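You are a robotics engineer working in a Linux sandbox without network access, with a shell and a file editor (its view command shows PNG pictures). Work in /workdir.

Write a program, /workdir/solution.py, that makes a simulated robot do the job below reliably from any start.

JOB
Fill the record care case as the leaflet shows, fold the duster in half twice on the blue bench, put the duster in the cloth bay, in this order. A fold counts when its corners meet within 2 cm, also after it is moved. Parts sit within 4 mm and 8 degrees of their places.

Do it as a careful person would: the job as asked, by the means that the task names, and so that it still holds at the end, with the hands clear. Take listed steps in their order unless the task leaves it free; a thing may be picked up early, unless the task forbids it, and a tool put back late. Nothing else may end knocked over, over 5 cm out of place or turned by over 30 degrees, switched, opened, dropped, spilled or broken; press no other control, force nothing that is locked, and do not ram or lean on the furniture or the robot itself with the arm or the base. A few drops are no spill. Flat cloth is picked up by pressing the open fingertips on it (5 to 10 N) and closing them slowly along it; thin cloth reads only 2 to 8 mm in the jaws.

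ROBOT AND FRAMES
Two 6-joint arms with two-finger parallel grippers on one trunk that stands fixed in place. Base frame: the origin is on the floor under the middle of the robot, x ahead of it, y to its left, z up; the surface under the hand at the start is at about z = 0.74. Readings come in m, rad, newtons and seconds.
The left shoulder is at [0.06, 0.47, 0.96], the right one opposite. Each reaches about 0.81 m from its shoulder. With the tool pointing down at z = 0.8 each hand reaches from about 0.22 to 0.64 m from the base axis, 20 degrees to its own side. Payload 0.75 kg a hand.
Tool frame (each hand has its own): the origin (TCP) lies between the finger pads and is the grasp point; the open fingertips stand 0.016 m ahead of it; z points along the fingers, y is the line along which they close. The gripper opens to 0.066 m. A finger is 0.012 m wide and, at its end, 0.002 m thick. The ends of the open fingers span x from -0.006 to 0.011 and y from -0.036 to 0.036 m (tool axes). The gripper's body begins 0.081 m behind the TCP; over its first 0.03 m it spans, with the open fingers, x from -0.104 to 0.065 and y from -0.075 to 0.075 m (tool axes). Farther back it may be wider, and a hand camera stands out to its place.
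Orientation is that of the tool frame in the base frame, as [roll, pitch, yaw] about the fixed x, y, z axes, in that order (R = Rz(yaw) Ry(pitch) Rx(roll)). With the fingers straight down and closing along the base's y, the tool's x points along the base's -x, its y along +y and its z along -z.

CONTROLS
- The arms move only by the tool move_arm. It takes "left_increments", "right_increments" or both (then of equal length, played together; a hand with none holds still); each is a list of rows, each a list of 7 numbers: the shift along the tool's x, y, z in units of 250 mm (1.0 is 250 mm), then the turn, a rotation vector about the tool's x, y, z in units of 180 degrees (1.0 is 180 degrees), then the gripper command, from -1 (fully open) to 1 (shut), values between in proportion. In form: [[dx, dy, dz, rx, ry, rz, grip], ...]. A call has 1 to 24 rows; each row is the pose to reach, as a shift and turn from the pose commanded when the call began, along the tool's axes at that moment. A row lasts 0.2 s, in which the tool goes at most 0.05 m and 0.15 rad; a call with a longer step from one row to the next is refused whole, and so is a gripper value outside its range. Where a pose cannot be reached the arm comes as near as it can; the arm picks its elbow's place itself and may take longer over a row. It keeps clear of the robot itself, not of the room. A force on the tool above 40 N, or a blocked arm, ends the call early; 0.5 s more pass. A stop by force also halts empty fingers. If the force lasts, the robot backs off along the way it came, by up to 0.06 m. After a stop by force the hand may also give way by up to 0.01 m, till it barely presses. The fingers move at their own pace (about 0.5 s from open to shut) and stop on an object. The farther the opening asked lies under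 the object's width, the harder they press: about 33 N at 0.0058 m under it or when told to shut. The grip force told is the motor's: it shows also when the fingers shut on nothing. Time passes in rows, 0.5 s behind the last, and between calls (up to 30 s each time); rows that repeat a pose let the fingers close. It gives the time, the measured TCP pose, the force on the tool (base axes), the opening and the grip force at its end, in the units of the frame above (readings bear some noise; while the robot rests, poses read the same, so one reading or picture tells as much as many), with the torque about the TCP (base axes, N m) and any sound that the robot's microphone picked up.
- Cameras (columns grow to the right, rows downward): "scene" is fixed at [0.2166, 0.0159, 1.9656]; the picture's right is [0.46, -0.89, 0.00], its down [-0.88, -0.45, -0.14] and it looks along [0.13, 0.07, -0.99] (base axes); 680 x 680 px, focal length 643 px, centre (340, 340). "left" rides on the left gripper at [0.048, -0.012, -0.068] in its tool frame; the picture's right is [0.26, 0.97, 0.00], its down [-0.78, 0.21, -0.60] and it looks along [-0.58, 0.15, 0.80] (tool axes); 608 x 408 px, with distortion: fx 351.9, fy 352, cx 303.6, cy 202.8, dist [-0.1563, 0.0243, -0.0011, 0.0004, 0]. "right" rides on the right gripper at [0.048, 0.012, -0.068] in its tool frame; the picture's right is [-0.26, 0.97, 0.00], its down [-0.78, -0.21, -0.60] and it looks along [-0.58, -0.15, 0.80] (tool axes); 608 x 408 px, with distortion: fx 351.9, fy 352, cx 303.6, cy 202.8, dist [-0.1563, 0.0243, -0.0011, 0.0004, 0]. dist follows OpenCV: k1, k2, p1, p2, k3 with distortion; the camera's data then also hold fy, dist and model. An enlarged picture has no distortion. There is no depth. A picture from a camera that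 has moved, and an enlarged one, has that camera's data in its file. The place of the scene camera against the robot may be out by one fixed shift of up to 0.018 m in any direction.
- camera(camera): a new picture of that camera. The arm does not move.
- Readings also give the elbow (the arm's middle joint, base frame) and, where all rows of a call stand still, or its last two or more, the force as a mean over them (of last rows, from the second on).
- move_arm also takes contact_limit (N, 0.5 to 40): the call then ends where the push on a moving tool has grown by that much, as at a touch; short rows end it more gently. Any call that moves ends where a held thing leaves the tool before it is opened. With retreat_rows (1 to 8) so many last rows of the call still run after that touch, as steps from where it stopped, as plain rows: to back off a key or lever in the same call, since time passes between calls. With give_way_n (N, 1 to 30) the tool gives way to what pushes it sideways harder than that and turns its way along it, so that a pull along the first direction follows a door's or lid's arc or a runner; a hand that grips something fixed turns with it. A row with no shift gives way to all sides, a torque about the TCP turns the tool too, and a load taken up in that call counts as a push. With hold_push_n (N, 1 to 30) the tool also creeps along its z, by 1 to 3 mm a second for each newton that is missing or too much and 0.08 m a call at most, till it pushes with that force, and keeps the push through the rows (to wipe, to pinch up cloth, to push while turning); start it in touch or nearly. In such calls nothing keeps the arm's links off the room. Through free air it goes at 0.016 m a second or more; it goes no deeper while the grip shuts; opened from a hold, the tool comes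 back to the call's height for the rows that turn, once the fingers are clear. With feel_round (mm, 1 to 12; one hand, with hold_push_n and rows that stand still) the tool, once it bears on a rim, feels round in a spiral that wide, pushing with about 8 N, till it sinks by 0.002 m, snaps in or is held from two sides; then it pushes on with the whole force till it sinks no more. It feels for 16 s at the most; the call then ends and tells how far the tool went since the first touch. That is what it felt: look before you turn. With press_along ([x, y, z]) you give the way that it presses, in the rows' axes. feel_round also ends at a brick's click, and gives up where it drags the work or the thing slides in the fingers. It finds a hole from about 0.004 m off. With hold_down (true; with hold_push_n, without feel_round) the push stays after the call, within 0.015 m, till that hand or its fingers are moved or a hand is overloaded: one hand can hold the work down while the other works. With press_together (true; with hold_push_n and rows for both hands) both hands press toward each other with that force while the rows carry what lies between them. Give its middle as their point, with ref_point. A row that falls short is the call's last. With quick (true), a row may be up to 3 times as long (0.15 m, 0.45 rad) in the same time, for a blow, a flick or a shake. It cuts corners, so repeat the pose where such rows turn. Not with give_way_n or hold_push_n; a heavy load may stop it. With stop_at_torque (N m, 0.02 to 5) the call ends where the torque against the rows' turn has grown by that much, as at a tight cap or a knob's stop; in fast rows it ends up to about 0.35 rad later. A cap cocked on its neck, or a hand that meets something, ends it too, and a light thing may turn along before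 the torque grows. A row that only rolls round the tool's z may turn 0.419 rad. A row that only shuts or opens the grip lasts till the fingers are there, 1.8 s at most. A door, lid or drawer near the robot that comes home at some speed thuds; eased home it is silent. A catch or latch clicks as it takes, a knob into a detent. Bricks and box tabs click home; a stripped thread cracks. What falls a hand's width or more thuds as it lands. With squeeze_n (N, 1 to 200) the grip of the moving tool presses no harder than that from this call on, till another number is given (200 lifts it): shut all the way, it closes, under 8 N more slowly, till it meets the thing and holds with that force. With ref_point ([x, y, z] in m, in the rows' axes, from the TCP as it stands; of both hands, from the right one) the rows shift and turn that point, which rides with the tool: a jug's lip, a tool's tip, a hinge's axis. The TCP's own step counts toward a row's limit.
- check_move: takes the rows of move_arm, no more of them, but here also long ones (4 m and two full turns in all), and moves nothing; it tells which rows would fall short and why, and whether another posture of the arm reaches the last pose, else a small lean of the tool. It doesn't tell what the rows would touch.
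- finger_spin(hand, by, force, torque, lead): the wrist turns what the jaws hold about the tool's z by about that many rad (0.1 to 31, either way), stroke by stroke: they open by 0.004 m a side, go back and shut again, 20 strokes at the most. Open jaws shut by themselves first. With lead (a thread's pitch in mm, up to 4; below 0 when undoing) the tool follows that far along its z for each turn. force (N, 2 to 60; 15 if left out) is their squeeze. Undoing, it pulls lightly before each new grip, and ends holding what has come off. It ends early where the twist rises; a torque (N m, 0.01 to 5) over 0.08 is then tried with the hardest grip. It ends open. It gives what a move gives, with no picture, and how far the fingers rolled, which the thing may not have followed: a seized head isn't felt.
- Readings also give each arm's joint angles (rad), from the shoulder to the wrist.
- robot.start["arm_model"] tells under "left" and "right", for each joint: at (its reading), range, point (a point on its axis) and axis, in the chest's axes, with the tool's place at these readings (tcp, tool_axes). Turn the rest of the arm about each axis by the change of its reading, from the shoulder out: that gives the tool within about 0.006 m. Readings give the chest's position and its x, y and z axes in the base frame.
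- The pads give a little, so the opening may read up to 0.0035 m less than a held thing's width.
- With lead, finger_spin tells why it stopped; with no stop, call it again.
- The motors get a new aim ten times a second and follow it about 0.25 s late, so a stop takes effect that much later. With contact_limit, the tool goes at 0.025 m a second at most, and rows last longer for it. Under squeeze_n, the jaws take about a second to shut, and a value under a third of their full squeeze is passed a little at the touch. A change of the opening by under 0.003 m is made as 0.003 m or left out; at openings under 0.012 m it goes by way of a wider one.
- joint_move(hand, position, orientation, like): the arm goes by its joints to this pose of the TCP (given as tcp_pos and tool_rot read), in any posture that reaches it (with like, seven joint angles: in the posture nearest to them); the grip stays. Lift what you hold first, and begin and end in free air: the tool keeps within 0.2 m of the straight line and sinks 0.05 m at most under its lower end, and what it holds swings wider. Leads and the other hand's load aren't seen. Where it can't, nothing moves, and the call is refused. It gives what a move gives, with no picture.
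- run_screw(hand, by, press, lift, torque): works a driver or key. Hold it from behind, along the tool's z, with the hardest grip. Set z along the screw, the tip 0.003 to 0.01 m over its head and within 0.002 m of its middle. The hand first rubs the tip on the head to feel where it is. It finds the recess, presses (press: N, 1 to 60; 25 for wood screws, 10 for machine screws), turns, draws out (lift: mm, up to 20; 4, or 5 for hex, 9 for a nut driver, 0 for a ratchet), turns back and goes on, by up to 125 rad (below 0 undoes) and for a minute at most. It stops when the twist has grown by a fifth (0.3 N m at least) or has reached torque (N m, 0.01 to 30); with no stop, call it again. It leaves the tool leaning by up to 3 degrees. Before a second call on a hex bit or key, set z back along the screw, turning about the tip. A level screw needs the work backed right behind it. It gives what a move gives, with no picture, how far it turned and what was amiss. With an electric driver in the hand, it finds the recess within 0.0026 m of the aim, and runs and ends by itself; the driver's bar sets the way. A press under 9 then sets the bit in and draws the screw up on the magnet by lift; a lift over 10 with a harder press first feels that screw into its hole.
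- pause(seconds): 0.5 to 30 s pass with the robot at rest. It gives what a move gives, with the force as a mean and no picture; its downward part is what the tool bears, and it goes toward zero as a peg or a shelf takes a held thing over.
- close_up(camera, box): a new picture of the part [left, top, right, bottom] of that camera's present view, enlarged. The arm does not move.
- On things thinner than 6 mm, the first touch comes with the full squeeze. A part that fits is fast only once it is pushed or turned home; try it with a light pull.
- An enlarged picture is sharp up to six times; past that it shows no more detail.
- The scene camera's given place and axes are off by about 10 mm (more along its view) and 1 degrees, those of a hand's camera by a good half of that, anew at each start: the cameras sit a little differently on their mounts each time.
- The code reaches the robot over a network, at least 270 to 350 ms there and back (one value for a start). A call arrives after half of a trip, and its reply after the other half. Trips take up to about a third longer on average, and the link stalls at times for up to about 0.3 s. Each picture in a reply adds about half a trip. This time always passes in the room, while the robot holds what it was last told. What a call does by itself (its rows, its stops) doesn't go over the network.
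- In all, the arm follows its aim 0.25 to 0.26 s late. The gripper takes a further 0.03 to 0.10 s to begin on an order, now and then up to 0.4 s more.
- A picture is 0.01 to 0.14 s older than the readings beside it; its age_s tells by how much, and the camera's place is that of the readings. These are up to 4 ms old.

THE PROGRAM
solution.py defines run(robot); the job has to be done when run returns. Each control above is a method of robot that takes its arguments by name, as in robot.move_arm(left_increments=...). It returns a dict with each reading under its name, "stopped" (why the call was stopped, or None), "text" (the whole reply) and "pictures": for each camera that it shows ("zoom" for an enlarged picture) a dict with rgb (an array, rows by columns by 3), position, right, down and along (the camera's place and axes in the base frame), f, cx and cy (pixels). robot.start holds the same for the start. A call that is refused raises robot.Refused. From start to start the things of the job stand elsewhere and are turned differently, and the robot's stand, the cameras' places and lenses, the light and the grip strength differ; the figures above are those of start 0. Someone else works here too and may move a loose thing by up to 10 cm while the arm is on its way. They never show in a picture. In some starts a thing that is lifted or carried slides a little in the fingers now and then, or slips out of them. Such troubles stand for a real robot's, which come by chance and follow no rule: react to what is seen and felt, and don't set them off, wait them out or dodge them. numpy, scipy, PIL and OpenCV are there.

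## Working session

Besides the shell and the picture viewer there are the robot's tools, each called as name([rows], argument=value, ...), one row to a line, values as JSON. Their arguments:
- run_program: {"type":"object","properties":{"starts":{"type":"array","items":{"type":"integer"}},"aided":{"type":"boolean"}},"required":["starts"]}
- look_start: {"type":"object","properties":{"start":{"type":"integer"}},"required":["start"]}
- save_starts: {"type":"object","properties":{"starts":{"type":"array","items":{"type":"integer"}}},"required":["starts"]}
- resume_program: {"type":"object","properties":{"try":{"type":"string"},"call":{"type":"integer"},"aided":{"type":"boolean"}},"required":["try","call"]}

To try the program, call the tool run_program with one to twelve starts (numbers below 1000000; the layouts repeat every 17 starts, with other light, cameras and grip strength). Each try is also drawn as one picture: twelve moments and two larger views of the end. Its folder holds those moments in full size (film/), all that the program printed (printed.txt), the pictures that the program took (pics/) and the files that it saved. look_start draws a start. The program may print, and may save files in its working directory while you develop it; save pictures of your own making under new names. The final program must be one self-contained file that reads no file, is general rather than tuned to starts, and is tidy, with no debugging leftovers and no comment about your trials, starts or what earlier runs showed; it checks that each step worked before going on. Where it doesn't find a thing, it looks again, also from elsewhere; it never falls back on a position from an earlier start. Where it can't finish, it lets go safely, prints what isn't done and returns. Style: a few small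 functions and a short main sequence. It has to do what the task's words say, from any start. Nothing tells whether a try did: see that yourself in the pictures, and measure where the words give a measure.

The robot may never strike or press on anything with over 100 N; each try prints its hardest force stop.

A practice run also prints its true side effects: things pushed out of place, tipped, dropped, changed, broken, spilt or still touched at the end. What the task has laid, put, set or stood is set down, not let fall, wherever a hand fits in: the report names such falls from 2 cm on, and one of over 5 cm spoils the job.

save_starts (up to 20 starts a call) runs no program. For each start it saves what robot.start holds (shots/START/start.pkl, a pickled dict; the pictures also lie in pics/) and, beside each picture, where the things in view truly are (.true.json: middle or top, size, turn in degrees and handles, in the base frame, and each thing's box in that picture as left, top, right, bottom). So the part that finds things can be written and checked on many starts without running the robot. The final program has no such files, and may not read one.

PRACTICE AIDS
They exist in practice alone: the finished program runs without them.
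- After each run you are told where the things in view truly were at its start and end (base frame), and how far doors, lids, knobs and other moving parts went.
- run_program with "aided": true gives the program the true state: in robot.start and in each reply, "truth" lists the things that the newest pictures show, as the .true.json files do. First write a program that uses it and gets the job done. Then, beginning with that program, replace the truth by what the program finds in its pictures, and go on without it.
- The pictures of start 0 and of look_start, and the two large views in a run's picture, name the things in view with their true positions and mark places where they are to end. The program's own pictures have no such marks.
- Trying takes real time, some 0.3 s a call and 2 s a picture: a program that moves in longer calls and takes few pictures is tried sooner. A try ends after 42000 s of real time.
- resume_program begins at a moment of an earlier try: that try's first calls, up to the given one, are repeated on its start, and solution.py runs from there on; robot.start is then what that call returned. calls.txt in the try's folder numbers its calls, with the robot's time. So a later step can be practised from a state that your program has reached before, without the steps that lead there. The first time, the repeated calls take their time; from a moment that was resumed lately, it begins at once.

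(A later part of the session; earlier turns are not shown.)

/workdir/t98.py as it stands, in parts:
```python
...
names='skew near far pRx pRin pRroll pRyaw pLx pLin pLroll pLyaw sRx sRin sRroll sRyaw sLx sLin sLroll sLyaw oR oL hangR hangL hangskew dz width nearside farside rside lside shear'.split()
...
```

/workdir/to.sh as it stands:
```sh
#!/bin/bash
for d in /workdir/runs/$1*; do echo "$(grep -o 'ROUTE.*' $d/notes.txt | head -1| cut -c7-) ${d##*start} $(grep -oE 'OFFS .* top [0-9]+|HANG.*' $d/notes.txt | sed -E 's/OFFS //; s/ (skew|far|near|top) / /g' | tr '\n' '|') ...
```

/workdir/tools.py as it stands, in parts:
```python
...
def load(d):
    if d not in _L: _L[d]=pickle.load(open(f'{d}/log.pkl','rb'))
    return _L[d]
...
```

run_program(starts=[3808,3809,3811,3812,3819,3820,3825,3826,3828,3836,3837,3843], aided=true)

```text
start 3808: the program ran to its end; ended at 346 s after 159 calls; force stops 0; side effects: rk cloth is still touched; picture: runs/217_start3808/film.png
truly, at the start (base frame, m): wash bottle middle [0.678, -0.133, 0.788], turned -106.0 degrees; stylus fluid bottle middle [0.601, -0.178, 0.771], turned -86.0 degrees; stylus brush middle [0.559, -0.227, 0.761], turned -109.0 degrees; record weight middle [0.553, -0.098, 0.762], turned -86.0 degrees; single adapter middle [0.544, -0.159, 0.754], turned -90.0 degrees; bubble level middle [0.65, -0.189, 0.753], turned -57.0 degrees; record brush middle [0.554, 0.023, 0.755], turned -112.0 degrees; spare stylus pod middle [0.63, -0.328, 0.756], turned -48.0 degrees; duster middle [0.47, 0.271, 0.742], its own corners [[0.301, 0.39, 0.741], [0.341, 0.115, 0.741], [0.637, 0.146, 0.741], [0.594, 0.438, 0.741]], 98% lying open; blue bench top [0.625, 0.1, 0.74], turned -90.0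 degrees; cloth bay top [0.4, -0.071, 0.746], turned -90.0 degrees; record care case middle [0.4, -0.155, 0.755], turned -90.0 degrees
truly, at the end (base frame, m): wash bottle middle [0.678, -0.133, 0.788], turned -106.0 degrees; stylus fluid bottle middle [0.601, -0.178, 0.771], turned -86.0 degrees; stylus brush middle [0.559, -0.227, 0.761], turned -109.0 degrees; record weight middle [0.553, -0.098, 0.762], turned -86.0 degrees; single adapter middle [0.544, -0.159, 0.754], turned -90.0 degrees; bubble level middle [0.65, -0.189, 0.753], turned -57.0 degrees; record brush middle [0.555, 0.014, 0.755], turned -112.0 degrees; spare stylus pod middle [0.63, -0.328, 0.756], turned -48.0 degrees; duster middle [0.436, 0.15, 0.827], its own corners [[0.447, 0.223, 0.762], [0.416, 0.223, 0.767], [0.437, 0.22, 0.758], [0.444, 0.222, 0.759]], 6% lying open; blue bench top [0.625, 0.1, 0.74], turned -90.0 degrees; record care case middle [0.4, -0.155, 0.755], turned -90.0 degrees; leaflet middle [0.856, -0.052, 0.873], turned -82.0 degrees

start 3809: the program ran to its end; ended at 342 s after 158 calls; force stops 0; side effects: rk cloth is still touched; picture: runs/217_start3809/film.png
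truly, at the start (base frame, m): wash bottle middle [0.651, -0.145, 0.788], turned -109.0 degrees; stylus fluid bottle middle [0.596, -0.24, 0.771], turned -86.0 degrees; stylus brush middle [0.539, -0.373, 0.761], turned -102.0 degrees; record weight middle [0.619, -0.073, 0.762], turned -94.0 degrees; single adapter middle [0.542, -0.129, 0.754], turned -108.0 degrees; bubble level middle [0.643, -0.209, 0.753], turned -93.0 degrees; record brush middle [0.581, 0.018, 0.755], turned -45.0 degrees; spare stylus pod middle [0.547, -0.258, 0.756], turned -78.0 degrees; duster middle [0.47, 0.271, 0.742], its own corners [[0.301, 0.39, 0.741], [0.341, 0.115, 0.741], [0.637, 0.146, 0.741], [0.594, 0.438, 0.741]], 98% lying open; blue bench top [0.625, 0.1, 0.74], turned -90.0 degrees; cloth bay top [0.4, -0.071, 0.746], turned -90.0 degrees; record care case middle [0.4, -0.155, 0.755], turned -90.0 degrees
truly, at the end (base frame, m): wash bottle middle [0.651, -0.145, 0.788], turned -109.0 degrees; stylus fluid bottle middle [0.596, -0.24, 0.771], turned -86.0 degrees; stylus brush middle [0.539, -0.373, 0.761], turned -102.0 degrees; record weight middle [0.619, -0.073, 0.762], turned -94.0 degrees; single adapter middle [0.542, -0.129, 0.754], turned -108.0 degrees; bubble level middle [0.643, -0.209, 0.753], turned -93.0 degrees; record brush middle [0.581, 0.018, 0.755], turned -45.0 degrees; spare stylus pod middle [0.547, -0.258, 0.756], turned -78.0 degrees; duster middle [0.437, 0.147, 0.83], its own corners [[0.452, 0.218, 0.764], [0.417, 0.22, 0.77], [0.445, 0.218, 0.76], [0.451, 0.217, 0.761]], 6% lying open; blue bench top [0.625, 0.1, 0.74], turned -90.0 degrees; cloth bay top [0.4, -0.071, 0.746], turned -90.0 degrees; record care case middle [0.4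, -0.155, 0.755], turned -90.0 degrees; leaflet middle [0.796, -0.077, 0.873], turned -91.0 degrees

start 3811: the program ran to its end; ended at 332 s after 158 calls; force stops 0; side effects: rk cloth is still touched; picture: runs/217_start3811/film.png
truly, at the start (base frame, m): wash bottle middle [0.613, -0.144, 0.788], turned -91.0 degrees; stylus fluid bottle middle [0.612, -0.245, 0.771], turned -79.0 degrees; stylus brush middle [0.549, -0.333, 0.761], turned -105.0 degrees; record weight middle [0.571, -0.071, 0.762], turned -89.0 degrees; single adapter middle [0.557, -0.194, 0.754], turned -79.0 degrees; bubble level middle [0.56, -0.271, 0.753], turned -114.0 degrees; record brush middle [0.599, 0.037, 0.755], turned -92.0 degrees; spare stylus pod middle [0.618, -0.326, 0.756], turned -89.0 degrees; duster middle [0.47, 0.271, 0.742], its own corners [[0.301, 0.39, 0.741], [0.341, 0.115, 0.741], [0.637, 0.146, 0.741], [0.594, 0.438, 0.741]], 98% lying open; blue bench top [0.625, 0.1, 0.74], turned -90.0 degrees; cloth bay top [0.4, -0.071, 0.746], turned -90.0 degrees; record care case middle [0.4, -0.155, 0.755], turned -90.0 degrees
truly, at the end (base frame, m): wash bottle middle [0.613, -0.144, 0.788], turned -91.0 degrees; stylus fluid bottle middle [0.612, -0.245, 0.771], turned -79.0 degrees; stylus brush middle [0.549, -0.333, 0.761], turned -105.0 degrees; record weight middle [0.571, -0.071, 0.762], turned -89.0 degrees; single adapter middle [0.557, -0.194, 0.754], turned -79.0 degrees; bubble level middle [0.56, -0.271, 0.753], turned -114.0 degrees; record brush middle [0.599, 0.037, 0.755], turned -92.0 degrees; spare stylus pod middle [0.618, -0.326, 0.756], turned -89.0 degrees; duster middle [0.436, 0.147, 0.83], its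 own corners [[0.469, 0.22, 0.77], [0.419, 0.223, 0.77], [0.441, 0.221, 0.762], [0.464, 0.212, 0.763]], 7% lying open; blue bench top [0.625, 0.1, 0.74], turned -90.0 degrees; cloth bay top [0.4, -0.071, 0.746], turned -90.0 degrees; record care case middle [0.4, -0.155, 0.755], turned -90.0 degrees; leaflet middle [0.798, -0.12, 0.873], turned -100.0 degrees

start 3812: the program ran to its end; ended at 338 s after 161 calls; force stops 0; side effects: rk cloth is still touched; picture: runs/217_start3812/film.png
truly, at the start (base frame, m): wash bottle middle [0.652, -0.155, 0.788], turned -71.0 degrees; stylus fluid bottle middle [0.706, -0.163, 0.771], turned -68.0 degrees; stylus brush middle [0.587, -0.321, 0.761], turned -76.0 degrees; record weight middle [0.635, -0.062, 0.762], turned -55.0 degrees; single adapter middle [0.554, -0.172, 0.754], turned -95.0 degrees; bubble level middle [0.549, -0.273, 0.753], turned -105.0 degrees; record brush middle [0.542, -0.004, 0.755], turned -98.0 degrees; spare stylus pod middle [0.63, -0.255, 0.756], turned -56.0 degrees; duster middle [0.47, 0.271, 0.742], its own corners [[0.301, 0.39, 0.741], [0.341, 0.115, 0.741], [0.637, 0.146, 0.741], [0.594, 0.438, 0.741]], 98% lying open; blue bench top [0.625, 0.1, 0.74], turned -90.0 degrees; cloth bay top [0.4, -0.071, 0.746], turned -90.0 degrees; record care case middle [0.4, -0.155, 0.755], turned -90.0 degrees
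truly, at the end (base frame, m): wash bottle middle [0.652, -0.155, 0.788], turned -71.0 degrees; stylus fluid bottle middle [0.706, -0.163, 0.771], turned -68.0 degrees; stylus brush middle [0.587, -0.321, 0.761], turned -76.0 degrees; record weight middle [0.635, -0.062, 0.762], turned -55.0 degrees; single adapter middle [0.554, -0.172, 0.754], turned -95.0 degrees; bubble level middle [0.549, -0.273, 0.753], turned -105.0 degrees; record brush middle [0.542, -0.004, 0.755], turned -98.0 degrees; spare stylus pod middle [0.63, -0.255, 0.756], turned -56.0 degrees; duster middle [0.429, 0.144, 0.829], its own corners [[0.442, 0.215, 0.762], [0.415, 0.217, 0.766], [0.427, 0.215, 0.759], [0.433, 0.215, 0.759]], 5% lying open; blue bench top [0.625, 0.1, 0.74], turned -90.0 degrees; cloth bay top [0.4, -0.071, 0.746], turned -90.0 degrees; record care case middle [0.4, -0.155, 0.755], turned -90.0 degrees

start 3819: the program ran to its end; ended at 344 s after 157 calls; force stops 0; side effects: rk cloth is still touched; picture: runs/217_start3819/film.png
truly, at the start (base frame, m): wash bottle middle [0.615, -0.135, 0.788], turned -82.0 degrees; stylus fluid bottle middle [0.616, -0.207, 0.771], turned -72.0 degrees; stylus brush middle [0.572, -0.339, 0.761], turned -104.0 degrees; record weight middle [0.55, -0.083, 0.762], turned -79.0 degrees; single adapter middle [0.558, -0.165, 0.754], turned -93.0 degrees; bubble level middle [0.545, -0.278, 0.753], turned -67.0 degrees; record brush middle [0.564, 0.022, 0.755], turned -92.0 degrees; spare stylus pod middle [0.611, -0.286, 0.756], turned -49.0 degrees; duster middle [0.47, 0.271, 0.742], its own corners [[0.301, 0.39, 0.741], [0.341, 0.115, 0.741], [0.637, 0.146, 0.741], [0.594, 0.438, 0.741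]], 98% lying open; blue bench top [0.625, 0.1, 0.74], turned -90.0 degrees; cloth bay top [0.4, -0.071, 0.746], turned -90.0 degrees; record care case middle [0.4, -0.155, 0.755], turned -90.0 degrees
truly, at the end (base frame, m): wash bottle middle [0.615, -0.135, 0.788], turned -82.0 degrees; stylus fluid bottle middle [0.616, -0.207, 0.771], turned -72.0 degrees; stylus brush middle [0.572, -0.339, 0.761], turned -104.0 degrees; record weight middle [0.55, -0.083, 0.762], turned -79.0 degrees; single adapter middle [0.558, -0.165, 0.754], turned -93.0 degrees; bubble level middle [0.545, -0.278, 0.753], turned -67.0 degrees; record brush middle [0.564, 0.02, 0.755], turned -92.0 degrees; spare stylus pod middle [0.611, -0.286, 0.756], turned -49.0 degrees; duster middle [0.43, 0.148, 0.829], its own corners [[0.442, 0.22, 0.762], [0.415, 0.221, 0.766], [0.437, 0.219, 0.758], [0.44, 0.219, 0.759]], 6% lying open; blue bench top [0.625, 0.1, 0.74], turned -90.0 degrees; cloth bay top [0.4, -0.071, 0.746], turned -90.0 degrees; record care case middle [0.4, -0.155, 0.755], turned -90.0 degrees

start 3820: the program ran to its end; ended at 396 s after 162 calls; force stops 0; side effects: none; picture: runs/217_start3820/film.png
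truly, at the start (base frame, m): wash bottle middle [0.63, -0.158, 0.788], turned -56.0 degrees; stylus fluid bottle middle [0.603, -0.238, 0.771], turned -107.0 degrees; stylus brush middle [0.643, -0.224, 0.761], turned -90.0 degrees; record weight middle [0.63, -0.063, 0.762], turned -98.0 degrees; single adapter middle [0.547, -0.183, 0.754], turned -65.0 degrees; bubble level middle [0.534, -0.263, 0.753], turned -95.0 degrees; record brush middle [0.571, 0.073, 0.755], turned -97.0 degrees; spare stylus pod middle [0.634, -0.311, 0.756], turned -86.0 degrees; duster middle [0.47, 0.271, 0.742], its own corners [[0.301, 0.39, 0.741], [0.341, 0.115, 0.741], [0.637, 0.146, 0.741], [0.594, 0.438, 0.741]], 98% lying open; blue bench top [0.625, 0.1, 0.74], turned -90.0 degrees; cloth bay top [0.4, -0.071, 0.746], turned -90.0 degrees
truly, at the end (base frame, m): wash bottle middle [0.63, -0.158, 0.788], turned -56.0 degrees; stylus fluid bottle middle [0.603, -0.238, 0.771], turned -107.0 degrees; stylus brush middle [0.643, -0.224, 0.761], turned -90.0 degrees; record weight middle [0.63, -0.063, 0.762], turned -98.0 degrees; single adapter middle [0.547, -0.183, 0.754], turned -65.0 degrees; bubble level middle [0.534, -0.263, 0.753], turned -95.0 degrees; record brush middle [0.581, 0.03, 0.755], turned -99.0 degrees; spare stylus pod middle [0.634, -0.311, 0.756], turned -86.0 degrees; duster middle [0.446, 0.136, 0.742], its own corners [[0.598, 0.201, 0.742], [0.3, 0.21, 0.742], [0.301, 0.209, 0.741], [0.599, 0.196, 0.741]], 51% lying open; blue bench top [0.625, 0.1, 0.74], turned -90.0 degrees; cloth bay top [0.4, -0.071, 0.746], turned -90.0 degrees

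start 3825: the program ran to its end; ended at 338 s after 155 calls; force stops 0; side effects: rk cloth is still touched; picture: runs/217_start3825/film.png
truly, at the start (base frame, m): wash bottle middle [0.678, -0.133, 0.788], turned -106.0 degrees; stylus fluid bottle middle [0.601, -0.178, 0.771], turned -86.0 degrees; stylus brush middle [0.559, -0.227, 0.761], turned -109.0 degrees; record weight middle [0.553, -0.098, 0.762], turned -86.0 degrees; single adapter middle [0.544, -0.159, 0.754], turned -90.0 degrees; bubble level middle [0.65, -0.189, 0.753], turned -57.0 degrees; record brush middle [0.554, 0.023, 0.755], turned -112.0 degrees; spare stylus pod middle [0.63, -0.328, 0.756], turned -48.0 degrees; duster middle [0.47, 0.271, 0.742], its own corners [[0.301, 0.39, 0.741], [0.341, 0.115, 0.741], [0.637, 0.146, 0.741], [0.594, 0.438, 0.741]], 98% lying open; blue bench top [0.625, 0.1, 0.74], turned -90.0 degrees; cloth bay top [0.4, -0.071, 0.746], turned -90.0 degrees
truly, at the end (base frame, m): wash bottle middle [0.678, -0.133, 0.788], turned -106.0 degrees; stylus fluid bottle middle [0.601, -0.178, 0.771], turned -86.0 degrees; stylus brush middle [0.559, -0.227, 0.761], turned -109.0 degrees; single adapter middle [0.544, -0.159, 0.754], turned -90.0 degrees; bubble level middle [0.65, -0.189, 0.753], turned -57.0 degrees; record brush middle [0.556, 0.016, 0.755], turned -114.0 degrees; spare stylus pod middle [0.63, -0.328, 0.756], turned -48.0 degrees; duster middle [0.43, 0.144, 0.835], its own corners [[0.443, 0.215, 0.766], [0.418, 0.215, 0.771], [0.432, 0.214, 0.763], [0.44, 0.214, 0.763]], 5% lying open; blue bench top [0.625, 0.1, 0.74], turned -90.0 degrees; cloth bay top [0.4, -0.071, 0.746], turned -90.0 degrees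; record care case middle [0.4, -0.155, 0.755], turned -90.0 degrees; leaflet middle [0.856, -0.052, 0.873], turned -82.0 degrees

start 3826: the program ran to its end; ended at 351 s after 162 calls; force stops 0; side effects: rk cloth is still touched; picture: runs/217_start3826/film.png
truly, at the start (base frame, m): wash bottle middle [0.651, -0.145, 0.788], turned -109.0 degrees; stylus fluid bottle middle [0.596, -0.24, 0.771], turned -86.0 degrees; stylus brush middle [0.539, -0.373, 0.761], turned -102.0 degrees; record weight middle [0.619, -0.073, 0.762], turned -94.0 degrees; single adapter middle [0.542, -0.129, 0.754], turned -108.0 degrees; bubble level middle [0.643, -0.209, 0.753], turned -93.0 degrees; record brush middle [0.581, 0.018, 0.755], turned -45.0 degrees; spare stylus pod middle [0.547, -0.258, 0.756], turned -78.0 degrees; duster middle [0.47, 0.271, 0.742], its own corners [[0.301, 0.39, 0.741], [0.341, 0.115, 0.741], [0.637, 0.146, 0.741], [0.594, 0.438, 0.741]], 98% lying open; blue bench top [0.625, 0.1, 0.74], turned -90.0 degrees; cloth bay top [0.4, -0.071, 0.746], turned -90.0 degrees
truly, at the end (base frame, m): wash bottle middle [0.651, -0.145, 0.788], turned -109.0 degrees; stylus fluid bottle middle [0.596, -0.24, 0.771], turned -86.0 degrees; stylus brush middle [0.539, -0.373, 0.761], turned -102.0 degrees; record weight middle [0.619, -0.073, 0.762], turned -94.0 degrees; single adapter middle [0.542, -0.129, 0.754], turned -108.0 degrees; bubble level middle [0.643, -0.209, 0.753], turned -93.0 degrees; record brush middle [0.581, 0.018, 0.755], turned -45.0 degrees; spare stylus pod middle [0.547, -0.258, 0.756], turned -78.0 degrees; duster middle [0.431, 0.147, 0.829], its own corners [[0.445, 0.22, 0.764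], [0.416, 0.22, 0.767], [0.422, 0.219, 0.76], [0.427, 0.218, 0.76]], 5% lying open; blue bench top [0.625, 0.1, 0.74], turned -90.0 degrees; cloth bay top [0.4, -0.071, 0.746], turned -90.0 degrees; record care case middle [0.4, -0.155, 0.755], turned -90.0 degrees; leaflet middle [0.796, -0.077, 0.873], turned -91.0 degrees

start 3828: the program ran to its end; ended at 353 s after 161 calls; force stops 0; side effects: rk cloth is still touched; picture: runs/217_start3828/film.png
truly, at the start (base frame, m): wash bottle middle [0.613, -0.144, 0.788], turned -91.0 degrees; stylus fluid bottle middle [0.612, -0.245, 0.771], turned -79.0 degrees; stylus brush middle [0.549, -0.333, 0.761], turned -105.0 degrees; record weight middle [0.571, -0.071, 0.762], turned -89.0 degrees; single adapter middle [0.557, -0.194, 0.754], turned -79.0 degrees; bubble level middle [0.56, -0.271, 0.753], turned -114.0 degrees; record brush middle [0.599, 0.037, 0.755], turned -92.0 degrees; spare stylus pod middle [0.618, -0.326, 0.756], turned -89.0 degrees; duster middle [0.47, 0.271, 0.742], its own corners [[0.301, 0.39, 0.741], [0.341, 0.115, 0.741], [0.637, 0.146, 0.741], [0.594, 0.438, 0.741]], 98% lying open; blue bench top [0.625, 0.1, 0.74], turned -90.0 degrees; cloth bay top [0.4, -0.071, 0.746], turned -90.0 degrees; record care case middle [0.4, -0.155, 0.755], turned -90.0 degrees
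truly, at the end (base frame, m): wash bottle middle [0.613, -0.144, 0.788], turned -91.0 degrees; stylus fluid bottle middle [0.612, -0.245, 0.771], turned -79.0 degrees; stylus brush middle [0.549, -0.333, 0.761], turned -105.0 degrees; record weight middle [0.571, -0.071, 0.762], turned -89.0 degrees; single adapter middle [0.557, -0.194, 0.754], turned -79.0 degrees; bubble level middle [0.56, -0.271, 0.753], turned -114.0 degrees; record brush middle [0.599, 0.037, 0.755], turned -92.0 degrees; spare stylus pod middle [0.618, -0.326, 0.756], turned -89.0 degrees; duster middle [0.433, 0.149, 0.828], its own corners [[0.449, 0.225, 0.765], [0.408, 0.223, 0.77], [0.424, 0.223, 0.761], [0.43, 0.222, 0.761]], 5% lying open; blue bench top [0.625, 0.1, 0.74], turned -90.0 degrees; record care case middle [0.4, -0.155, 0.755], turned -90.0 degrees; leaflet middle [0.798, -0.12, 0.873], turned -100.0 degrees

start 3836: the program ran to its end; ended at 353 s after 159 calls; force stops 0; side effects: rk cloth is still touched; picture: runs/217_start3836/film.png
truly, at the start (base frame, m): wash bottle middle [0.615, -0.135, 0.788], turned -82.0 degrees; stylus fluid bottle middle [0.616, -0.207, 0.771], turned -72.0 degrees; stylus brush middle [0.572, -0.339, 0.761], turned -104.0 degrees; record weight middle [0.55, -0.083, 0.762], turned -79.0 degrees; single adapter middle [0.558, -0.165, 0.754], turned -93.0 degrees; bubble level middle [0.545, -0.278, 0.753], turned -67.0 degrees; record brush middle [0.564, 0.022, 0.755], turned -92.0 degrees; spare stylus pod middle [0.611, -0.286, 0.756], turned -49.0 degrees; duster middle [0.47, 0.271, 0.742], its own corners [[0.301, 0.39, 0.741], [0.341, 0.115, 0.741], [0.637, 0.146, 0.741], [0.594, 0.438, 0.741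]], 98% lying open; blue bench top [0.625, 0.1, 0.74], turned -90.0 degrees; cloth bay top [0.4, -0.071, 0.746], turned -90.0 degrees; record care case middle [0.4, -0.155, 0.755], turned -90.0 degrees
truly, at the end (base frame, m): wash bottle middle [0.615, -0.135, 0.788], turned -82.0 degrees; stylus fluid bottle middle [0.616, -0.207, 0.771], turned -72.0 degrees; stylus brush middle [0.572, -0.339, 0.761], turned -104.0 degrees; record weight middle [0.55, -0.083, 0.762], turned -79.0 degrees; single adapter middle [0.558, -0.165, 0.754], turned -93.0 degrees; bubble level middle [0.545, -0.278, 0.753], turned -67.0 degrees; record brush middle [0.566, 0.014, 0.755], turned -91.0 degrees; spare stylus pod middle [0.611, -0.286, 0.756], turned -49.0 degrees; duster middle [0.43, 0.146, 0.839], its own corners [[0.442, 0.216, 0.769], [0.412, 0.218, 0.774], [0.429, 0.217, 0.767], [0.441, 0.215, 0.767]], 6% lying open; blue bench top [0.625, 0.1, 0.74], turned -90.0 degrees; cloth bay top [0.4, -0.071, 0.746], turned -90.0 degrees; record care case middle [0.4, -0.155, 0.755], turned -90.0 degrees

start 3837: the program ran to its end; ended at 371 s after 161 calls; force stops 0; side effects: none; picture: runs/217_start3837/film.png
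truly, at the start (base frame, m): wash bottle middle [0.63, -0.158, 0.788], turned -56.0 degrees; stylus fluid bottle middle [0.603, -0.237, 0.771], turned -107.0 degrees; stylus brush middle [0.643, -0.224, 0.761], turned -90.0 degrees; record weight middle [0.63, -0.063, 0.762], turned -98.0 degrees; single adapter middle [0.547, -0.183, 0.754], turned -65.0 degrees; bubble level middle [0.534, -0.263, 0.753], turned -95.0 degrees; record brush middle [0.571, 0.073, 0.755], turned -97.0 degrees; spare stylus pod middle [0.634, -0.31, 0.756], turned -86.0 degrees; duster middle [0.47, 0.271, 0.742], its own corners [[0.301, 0.39, 0.741], [0.341, 0.115, 0.741], [0.637, 0.146, 0.741], [0.594, 0.439, 0.741]], 98% lying open; blue bench top [0.625, 0.1, 0.74], turned -90.0 degrees; cloth bay top [0.4, -0.071, 0.746], turned -90.0 degrees
truly, at the end (base frame, m): wash bottle middle [0.63, -0.158, 0.788], turned -56.0 degrees; stylus fluid bottle middle [0.603, -0.237, 0.771], turned -107.0 degrees; stylus brush middle [0.643, -0.224, 0.761], turned -90.0 degrees; record weight middle [0.63, -0.063, 0.762], turned -98.0 degrees; single adapter middle [0.547, -0.183, 0.754], turned -65.0 degrees; bubble level middle [0.534, -0.263, 0.753], turned -95.0 degrees; record brush middle [0.574, 0.07, 0.755], turned -96.0 degrees; spare stylus pod middle [0.634, -0.31, 0.756], turned -86.0 degrees; duster middle [0.445, 0.137, 0.744], its own corners [[0.597, 0.201, 0.742], [0.298, 0.207, 0.742], [0.298, 0.207, 0.741], [0.596, 0.2, 0.741]], 50% lying open; blue bench top [0.625, 0.1, 0.74], turned -90.0 degrees; cloth bay top [0.4, -0.071, 0.746], turned -90.0 degrees

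start 3843: the program ran to its end; ended at 342 s after 164 calls; force stops 0; side effects: rk cloth is still touched; picture: runs/217_start3843/film.png
truly, at the start (base frame, m): wash bottle middle [0.651, -0.145, 0.788], turned -109.0 degrees; stylus fluid bottle middle [0.596, -0.24, 0.771], turned -86.0 degrees; stylus brush middle [0.539, -0.373, 0.761], turned -102.0 degrees; record weight middle [0.619, -0.073, 0.762], turned -94.0 degrees; single adapter middle [0.542, -0.129, 0.754], turned -108.0 degrees; bubble level middle [0.643, -0.209, 0.753], turned -93.0 degrees; record brush middle [0.581, 0.018, 0.755], turned -45.0 degrees; spare stylus pod middle [0.547, -0.258, 0.756], turned -78.0 degrees; duster middle [0.47, 0.271, 0.742], its own corners [[0.301, 0.39, 0.741], [0.341, 0.115, 0.741], [0.637, 0.146, 0.741], [0.594, 0.438, 0.741]], 98% lying open; blue bench top [0.625, 0.1, 0.74], turned -90.0 degrees; cloth bay top [0.4, -0.071, 0.746], turned -90.0 degrees; record care case middle [0.4, -0.155, 0.755], turned -90.0 degrees
truly, at the end (base frame, m): wash bottle middle [0.651, -0.145, 0.788], turned -109.0 degrees; stylus fluid bottle middle [0.596, -0.24, 0.771], turned -86.0 degrees; stylus brush middle [0.539, -0.373, 0.761], turned -102.0 degrees; record weight middle [0.619, -0.073, 0.762], turned -94.0 degrees; single adapter middle [0.542, -0.129, 0.754], turned -108.0 degrees; bubble level middle [0.643, -0.209, 0.753], turned -93.0 degrees; record brush middle [0.581, 0.018, 0.755], turned -45.0 degrees; spare stylus pod middle [0.547, -0.258, 0.756], turned -78.0 degrees; duster middle [0.43, 0.144, 0.827], its own corners [[0.441, 0.218, 0.761], [0.417, 0.218, 0.765], [0.423, 0.218, 0.758], [0.438, 0.215,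 0.759]], 5% lying open; blue bench top [0.625, 0.1, 0.74], turned -90.0 degrees; cloth bay top [0.4, -0.071, 0.746], turned -90.0 degrees; record care case middle [0.4, -0.155, 0.755], turned -90.0 degrees; leaflet middle [0.796, -0.077, 0.873], turned -91.0 degrees
```

```bash
cd /workdir; ./to.sh 217 | cut -c1-110; python3 t98.py 217 2>/dev/null | cut -c1-26 | head -8; tail -4 runs/217_start3820/notes.txt | cut -c1-200;  tail -12 runs/217_start3811/notes.txt | cut -c1-200
```

```text
0 3808 laid -2.0 -1 -5 24|open -2.0 -1 -5 20|free -2.0 -1 -5 13|HANG spread 7 o 3.0/3.0|  [174,238,6] [-106,24
0 3809 laid 0.0 -3 2 26|open -0.5 -3 1 17|free -0.5 -3 1 9|HANG spread 8 o 3.0/3.0|  [173,241,6] [-104,236,10]
0 3811 laid 0.0 -3 1 23|open 0.5 -3 1 17|free 0.5 -3 1 6|HANG spread 15 o 3.4/2.1|  [171,238,6] [-105,238,8] [
0 3812 laid -0.5 -2 0 23|open -1.5 -2 -1 17|free -1.5 -2 0 9|HANG spread 6 o 2.6/3.5|  [172,240,5] [-105,236,9
0 3819 laid -1.5 -3 0 27|open -1.5 -3 0 20|free -1.5 -3 0 10|HANG spread 7 o 3.5/3.4|  [170,243,9] [-104,236,9
0 3820 laid 1.0 -6 -1 47|open 1.0 -5 -1 40|free 1.0 -5 -1 39|  [181,238,30] [-96,235,8] [ 0.33 -0.09] [0.11 0.
0 3825 laid -1.0 -1 1 25|open -0.5 -1 1 20|free -0.5 -1 1 4|HANG spread 7 o 2.3/3.3|  [168,237,4] [-106,238,13
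0 3826 laid -2.0 -2 -2 26|open -1.5 -2 -2 20|free -1.5 -2 -1 11|HANG spread 6 o 3.1/3.1|  [171,239,9] [-104,23
0 3828 laid 0.0 -4 0 24|open 0.0 -4 0 16|free 0.0 -4 0 11|HANG spread 6 o 3.4/3.0|  [171,239,7] [-106,238,9] [
0 3836 laid 0.0 -1 1 23|open -0.5 -1 1 15|free -0.5 -1 1 9|HANG spread 6 o 2.9/3.2|  [170,240,5] [-107,237,9] 
0 3837 laid -0.5 -2 0 49|open -0.5 -2 0 37|free -0.5 -1 0 43|  [177,233,31] [-100,234,8] [ 0.34 -0.08] [0.11 0
0 3843 laid -1.5 -3 0 22|open -1.0 -2 0 17|free -1.0 -2 0 10|HANG spread 7 o 2.9/5.0|  [171,239,5] [-107,238,1
12
skew        -0.7 +- 0.8  r
near        -0.2 +- 1.6  r
far         -2.3 +- 1.2  r
pRx          1.1 +- 4.2  r
pRin         9.3 +- 3.7  r
pRroll      -0.1 +- 0.3  r
pRyaw        1.1 +- 1.1  r
[139 338] OFFS open skew 1.0 far -5 near -1 top 40 [180,237,30] [-103,237,9] [ 0.33 -0.09] [0.1  0.11]
[148 364] TRUE released [[198,356,2],[-100,365,2],[-99,364,1],[199,351,1]] d [298 297   5   2 299 298] top 0.779
[149 364] OFFS free skew 1.0 far -5 near -1 top 39
[162 395] cpu 9.178737894
[123 273] see l [[-117,224],[183,220],[184,370],[-117,372]] spans [[300,301],[148,149]] off [[-2,0],[1,-2],[1,-1],[-1,-3]]
[129 293] pressed [('r', '[1,0,2]', 'roll', np.float64(0.001), 'lean', 0.55, 28.0), ('l', '[0,0,1]', 'roll', np.float64(-0.002), 'lean', -0.25, 27.0)]
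[131 296] REPLY move_arm stopped in row 1 (left hand): the held thing left the tool; the commanded pose is now the measured one
[134 300] REPLY move_arm stopped in row 1 (left hand): the held thing left the tool; the commanded pose is now the measured one
[138 301] PEEK held [('r', 38.9, 28), ('l', 36.1, 33)] far [174,371] [1,-2] near [-102,372] [-2,0] 0.759
[143 305] PEEK wave [('r', 41.8, -3), ('l', 36.3, -7)] far [174,369] [2,-2] near [-103,372] [-2,1] 0.759
[148 317] pressed [('r', '[2,-1,2]', 'roll', np.float64(0.001), 'lean', 0.58, 25.0), ('l', '[0,0,1]', 'roll', np.float64(-0.0), 'lean', -0.26, 29.0)]
[151 326] pinched [('r', 3.4), ('l', 2.1)]
[156 326] PEEK shut [('r', 3.4, -2), ('l', 2.1, -1)] far [166,368] [1,-2] near [-94,375] [-2,0] 0.765
[158 332] LIFTED [32,233,150] [33,358,158] [[67,375,30],[22,379,30],[45,375,22],[62,367,22]]
[158 332] HANG spread 15 o 3.4/2.1
[158 332] cpu 8.291844645
```

```bash
cd /workdir; python3 t98.py 15 16 17 18 19 20 21 2>/dev/null | cut -c1-46 >/dev/null; python3 - <<'E'
import numpy as np
A=np.load('/workdir/cache/skew.npy'); names='skew near far pRx pRin pRroll pRyaw pLx pLin pLroll pLyaw sRx sRin sRroll sRyaw sLx sLin sLroll sLyaw oR oL hangR hangL hangskew dz width nearside farside rside lside shear layout'.split()
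A=A[(abs(A[:,3])<5)&(abs(A[:,0])<6)&(A[:,-1]!=12)]; print(len(A))
for target in (0,1):
  sel=[]; y=A[:,target]
  for _ in range(5):
    best=None
    for k in range(3,len(names)-1):
        if k in sel or names[k].startswith(('hang','sR','sL')): continue
        X=np.c_[np.ones(len(A)),A[:,sel+[k]]]; b=np.linalg.lstsq(X,y,rcond=None)[0]; r=(y-X@b).std()
        if best is None or r<best[0]: best=(r,k,b)
    sel.append(best[1]); print(names[target],round(y.std(),2),round(best[0],2),[(names[k],round(c,2),round(A[:,k].std(),1)) for k,c in zip(sel,best[2][1:].tolist())])
for l in range(17):
    m=A[:,-1]==l
    if m.sum(): print(l,m.sum(),A[m,0].mean().round(1),A[m,0].std().round(1),A[m,6].mean().round(1))
E
```

```text
308
skew 1.28 1.08 [('pRyaw', -0.6, np.float64(1.1))]
skew 1.28 1.05 [('pRyaw', -0.53, np.float64(1.1)), ('lside', -0.17, np.float64(1.5))]
skew 1.28 1.02 [('pRyaw', -0.55, np.float64(1.1)), ('lside', -0.18, np.float64(1.5)), ('dz', -0.06, np.float64(4.2))]
skew 1.28 1.01 [('pRyaw', -0.55, np.float64(1.1)), ('lside', -0.19, np.float64(1.5)), ('dz', -0.06, np.float64(4.2)), ('pRroll', -0.43, np.float64(0.3))]
skew 1.28 1.01 [('pRyaw', -0.54, np.float64(1.1)), ('lside', -0.16, np.float64(1.5)), ('dz', -0.06, np.float64(4.2)), ('pRroll', -0.41, np.float64(0.3)), ('pRx', 0.09, np.float64(1.3))]
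near 2.23 1.98 [('pRyaw', -0.9, np.float64(1.1))]
near 2.23 1.9 [('pRyaw', -0.74, np.float64(1.1)), ('lside', -0.38, np.float64(1.5))]
near 2.23 1.87 [('pRyaw', -0.76, np.float64(1.1)), ('lside', -0.41, np.float64(1.5)), ('dz', -0.09, np.float64(4.2))]
near 2.23 1.86 [('pRyaw', -0.76, np.float64(1.1)), ('lside', -0.42, np.float64(1.5)), ('dz', -0.1, np.float64(4.2)), ('width', 0.14, np.float64(1.5))]
near 2.23 1.85 [('pRyaw', -0.74, np.float64(1.1)), ('lside', -0.39, np.float64(1.5)), ('dz', -0.1, np.float64(4.2)), ('width', 0.14, np.float64(1.5)), ('pRx', 0.12, np.float64(1.3))]
0 7 0.4 1.4 -1.1
1 83 0.4 1.0 -2.3
2 34 -0.9 1.2 -0.5
3 6 -0.4 0.8 -0.8
4 53 -0.2 1.0 -1.2
5 6 -1.5 0.6 -0.0
6 30 -1.0 1.3 -0.3
7 30 -1.8 1.1 -0.3
8 34 -0.4 1.1 -1.1
9 4 0.0 1.3 -1.6
10 3 -0.7 0.6 -1.5
11 5 0.3 1.2 -1.3
13 3 -0.8 0.6 -0.9
14 3 -0.2 0.2 -1.1
15 3 -0.8 1.0 -1.1
16 4 -1.2 1.2 -0.9
```

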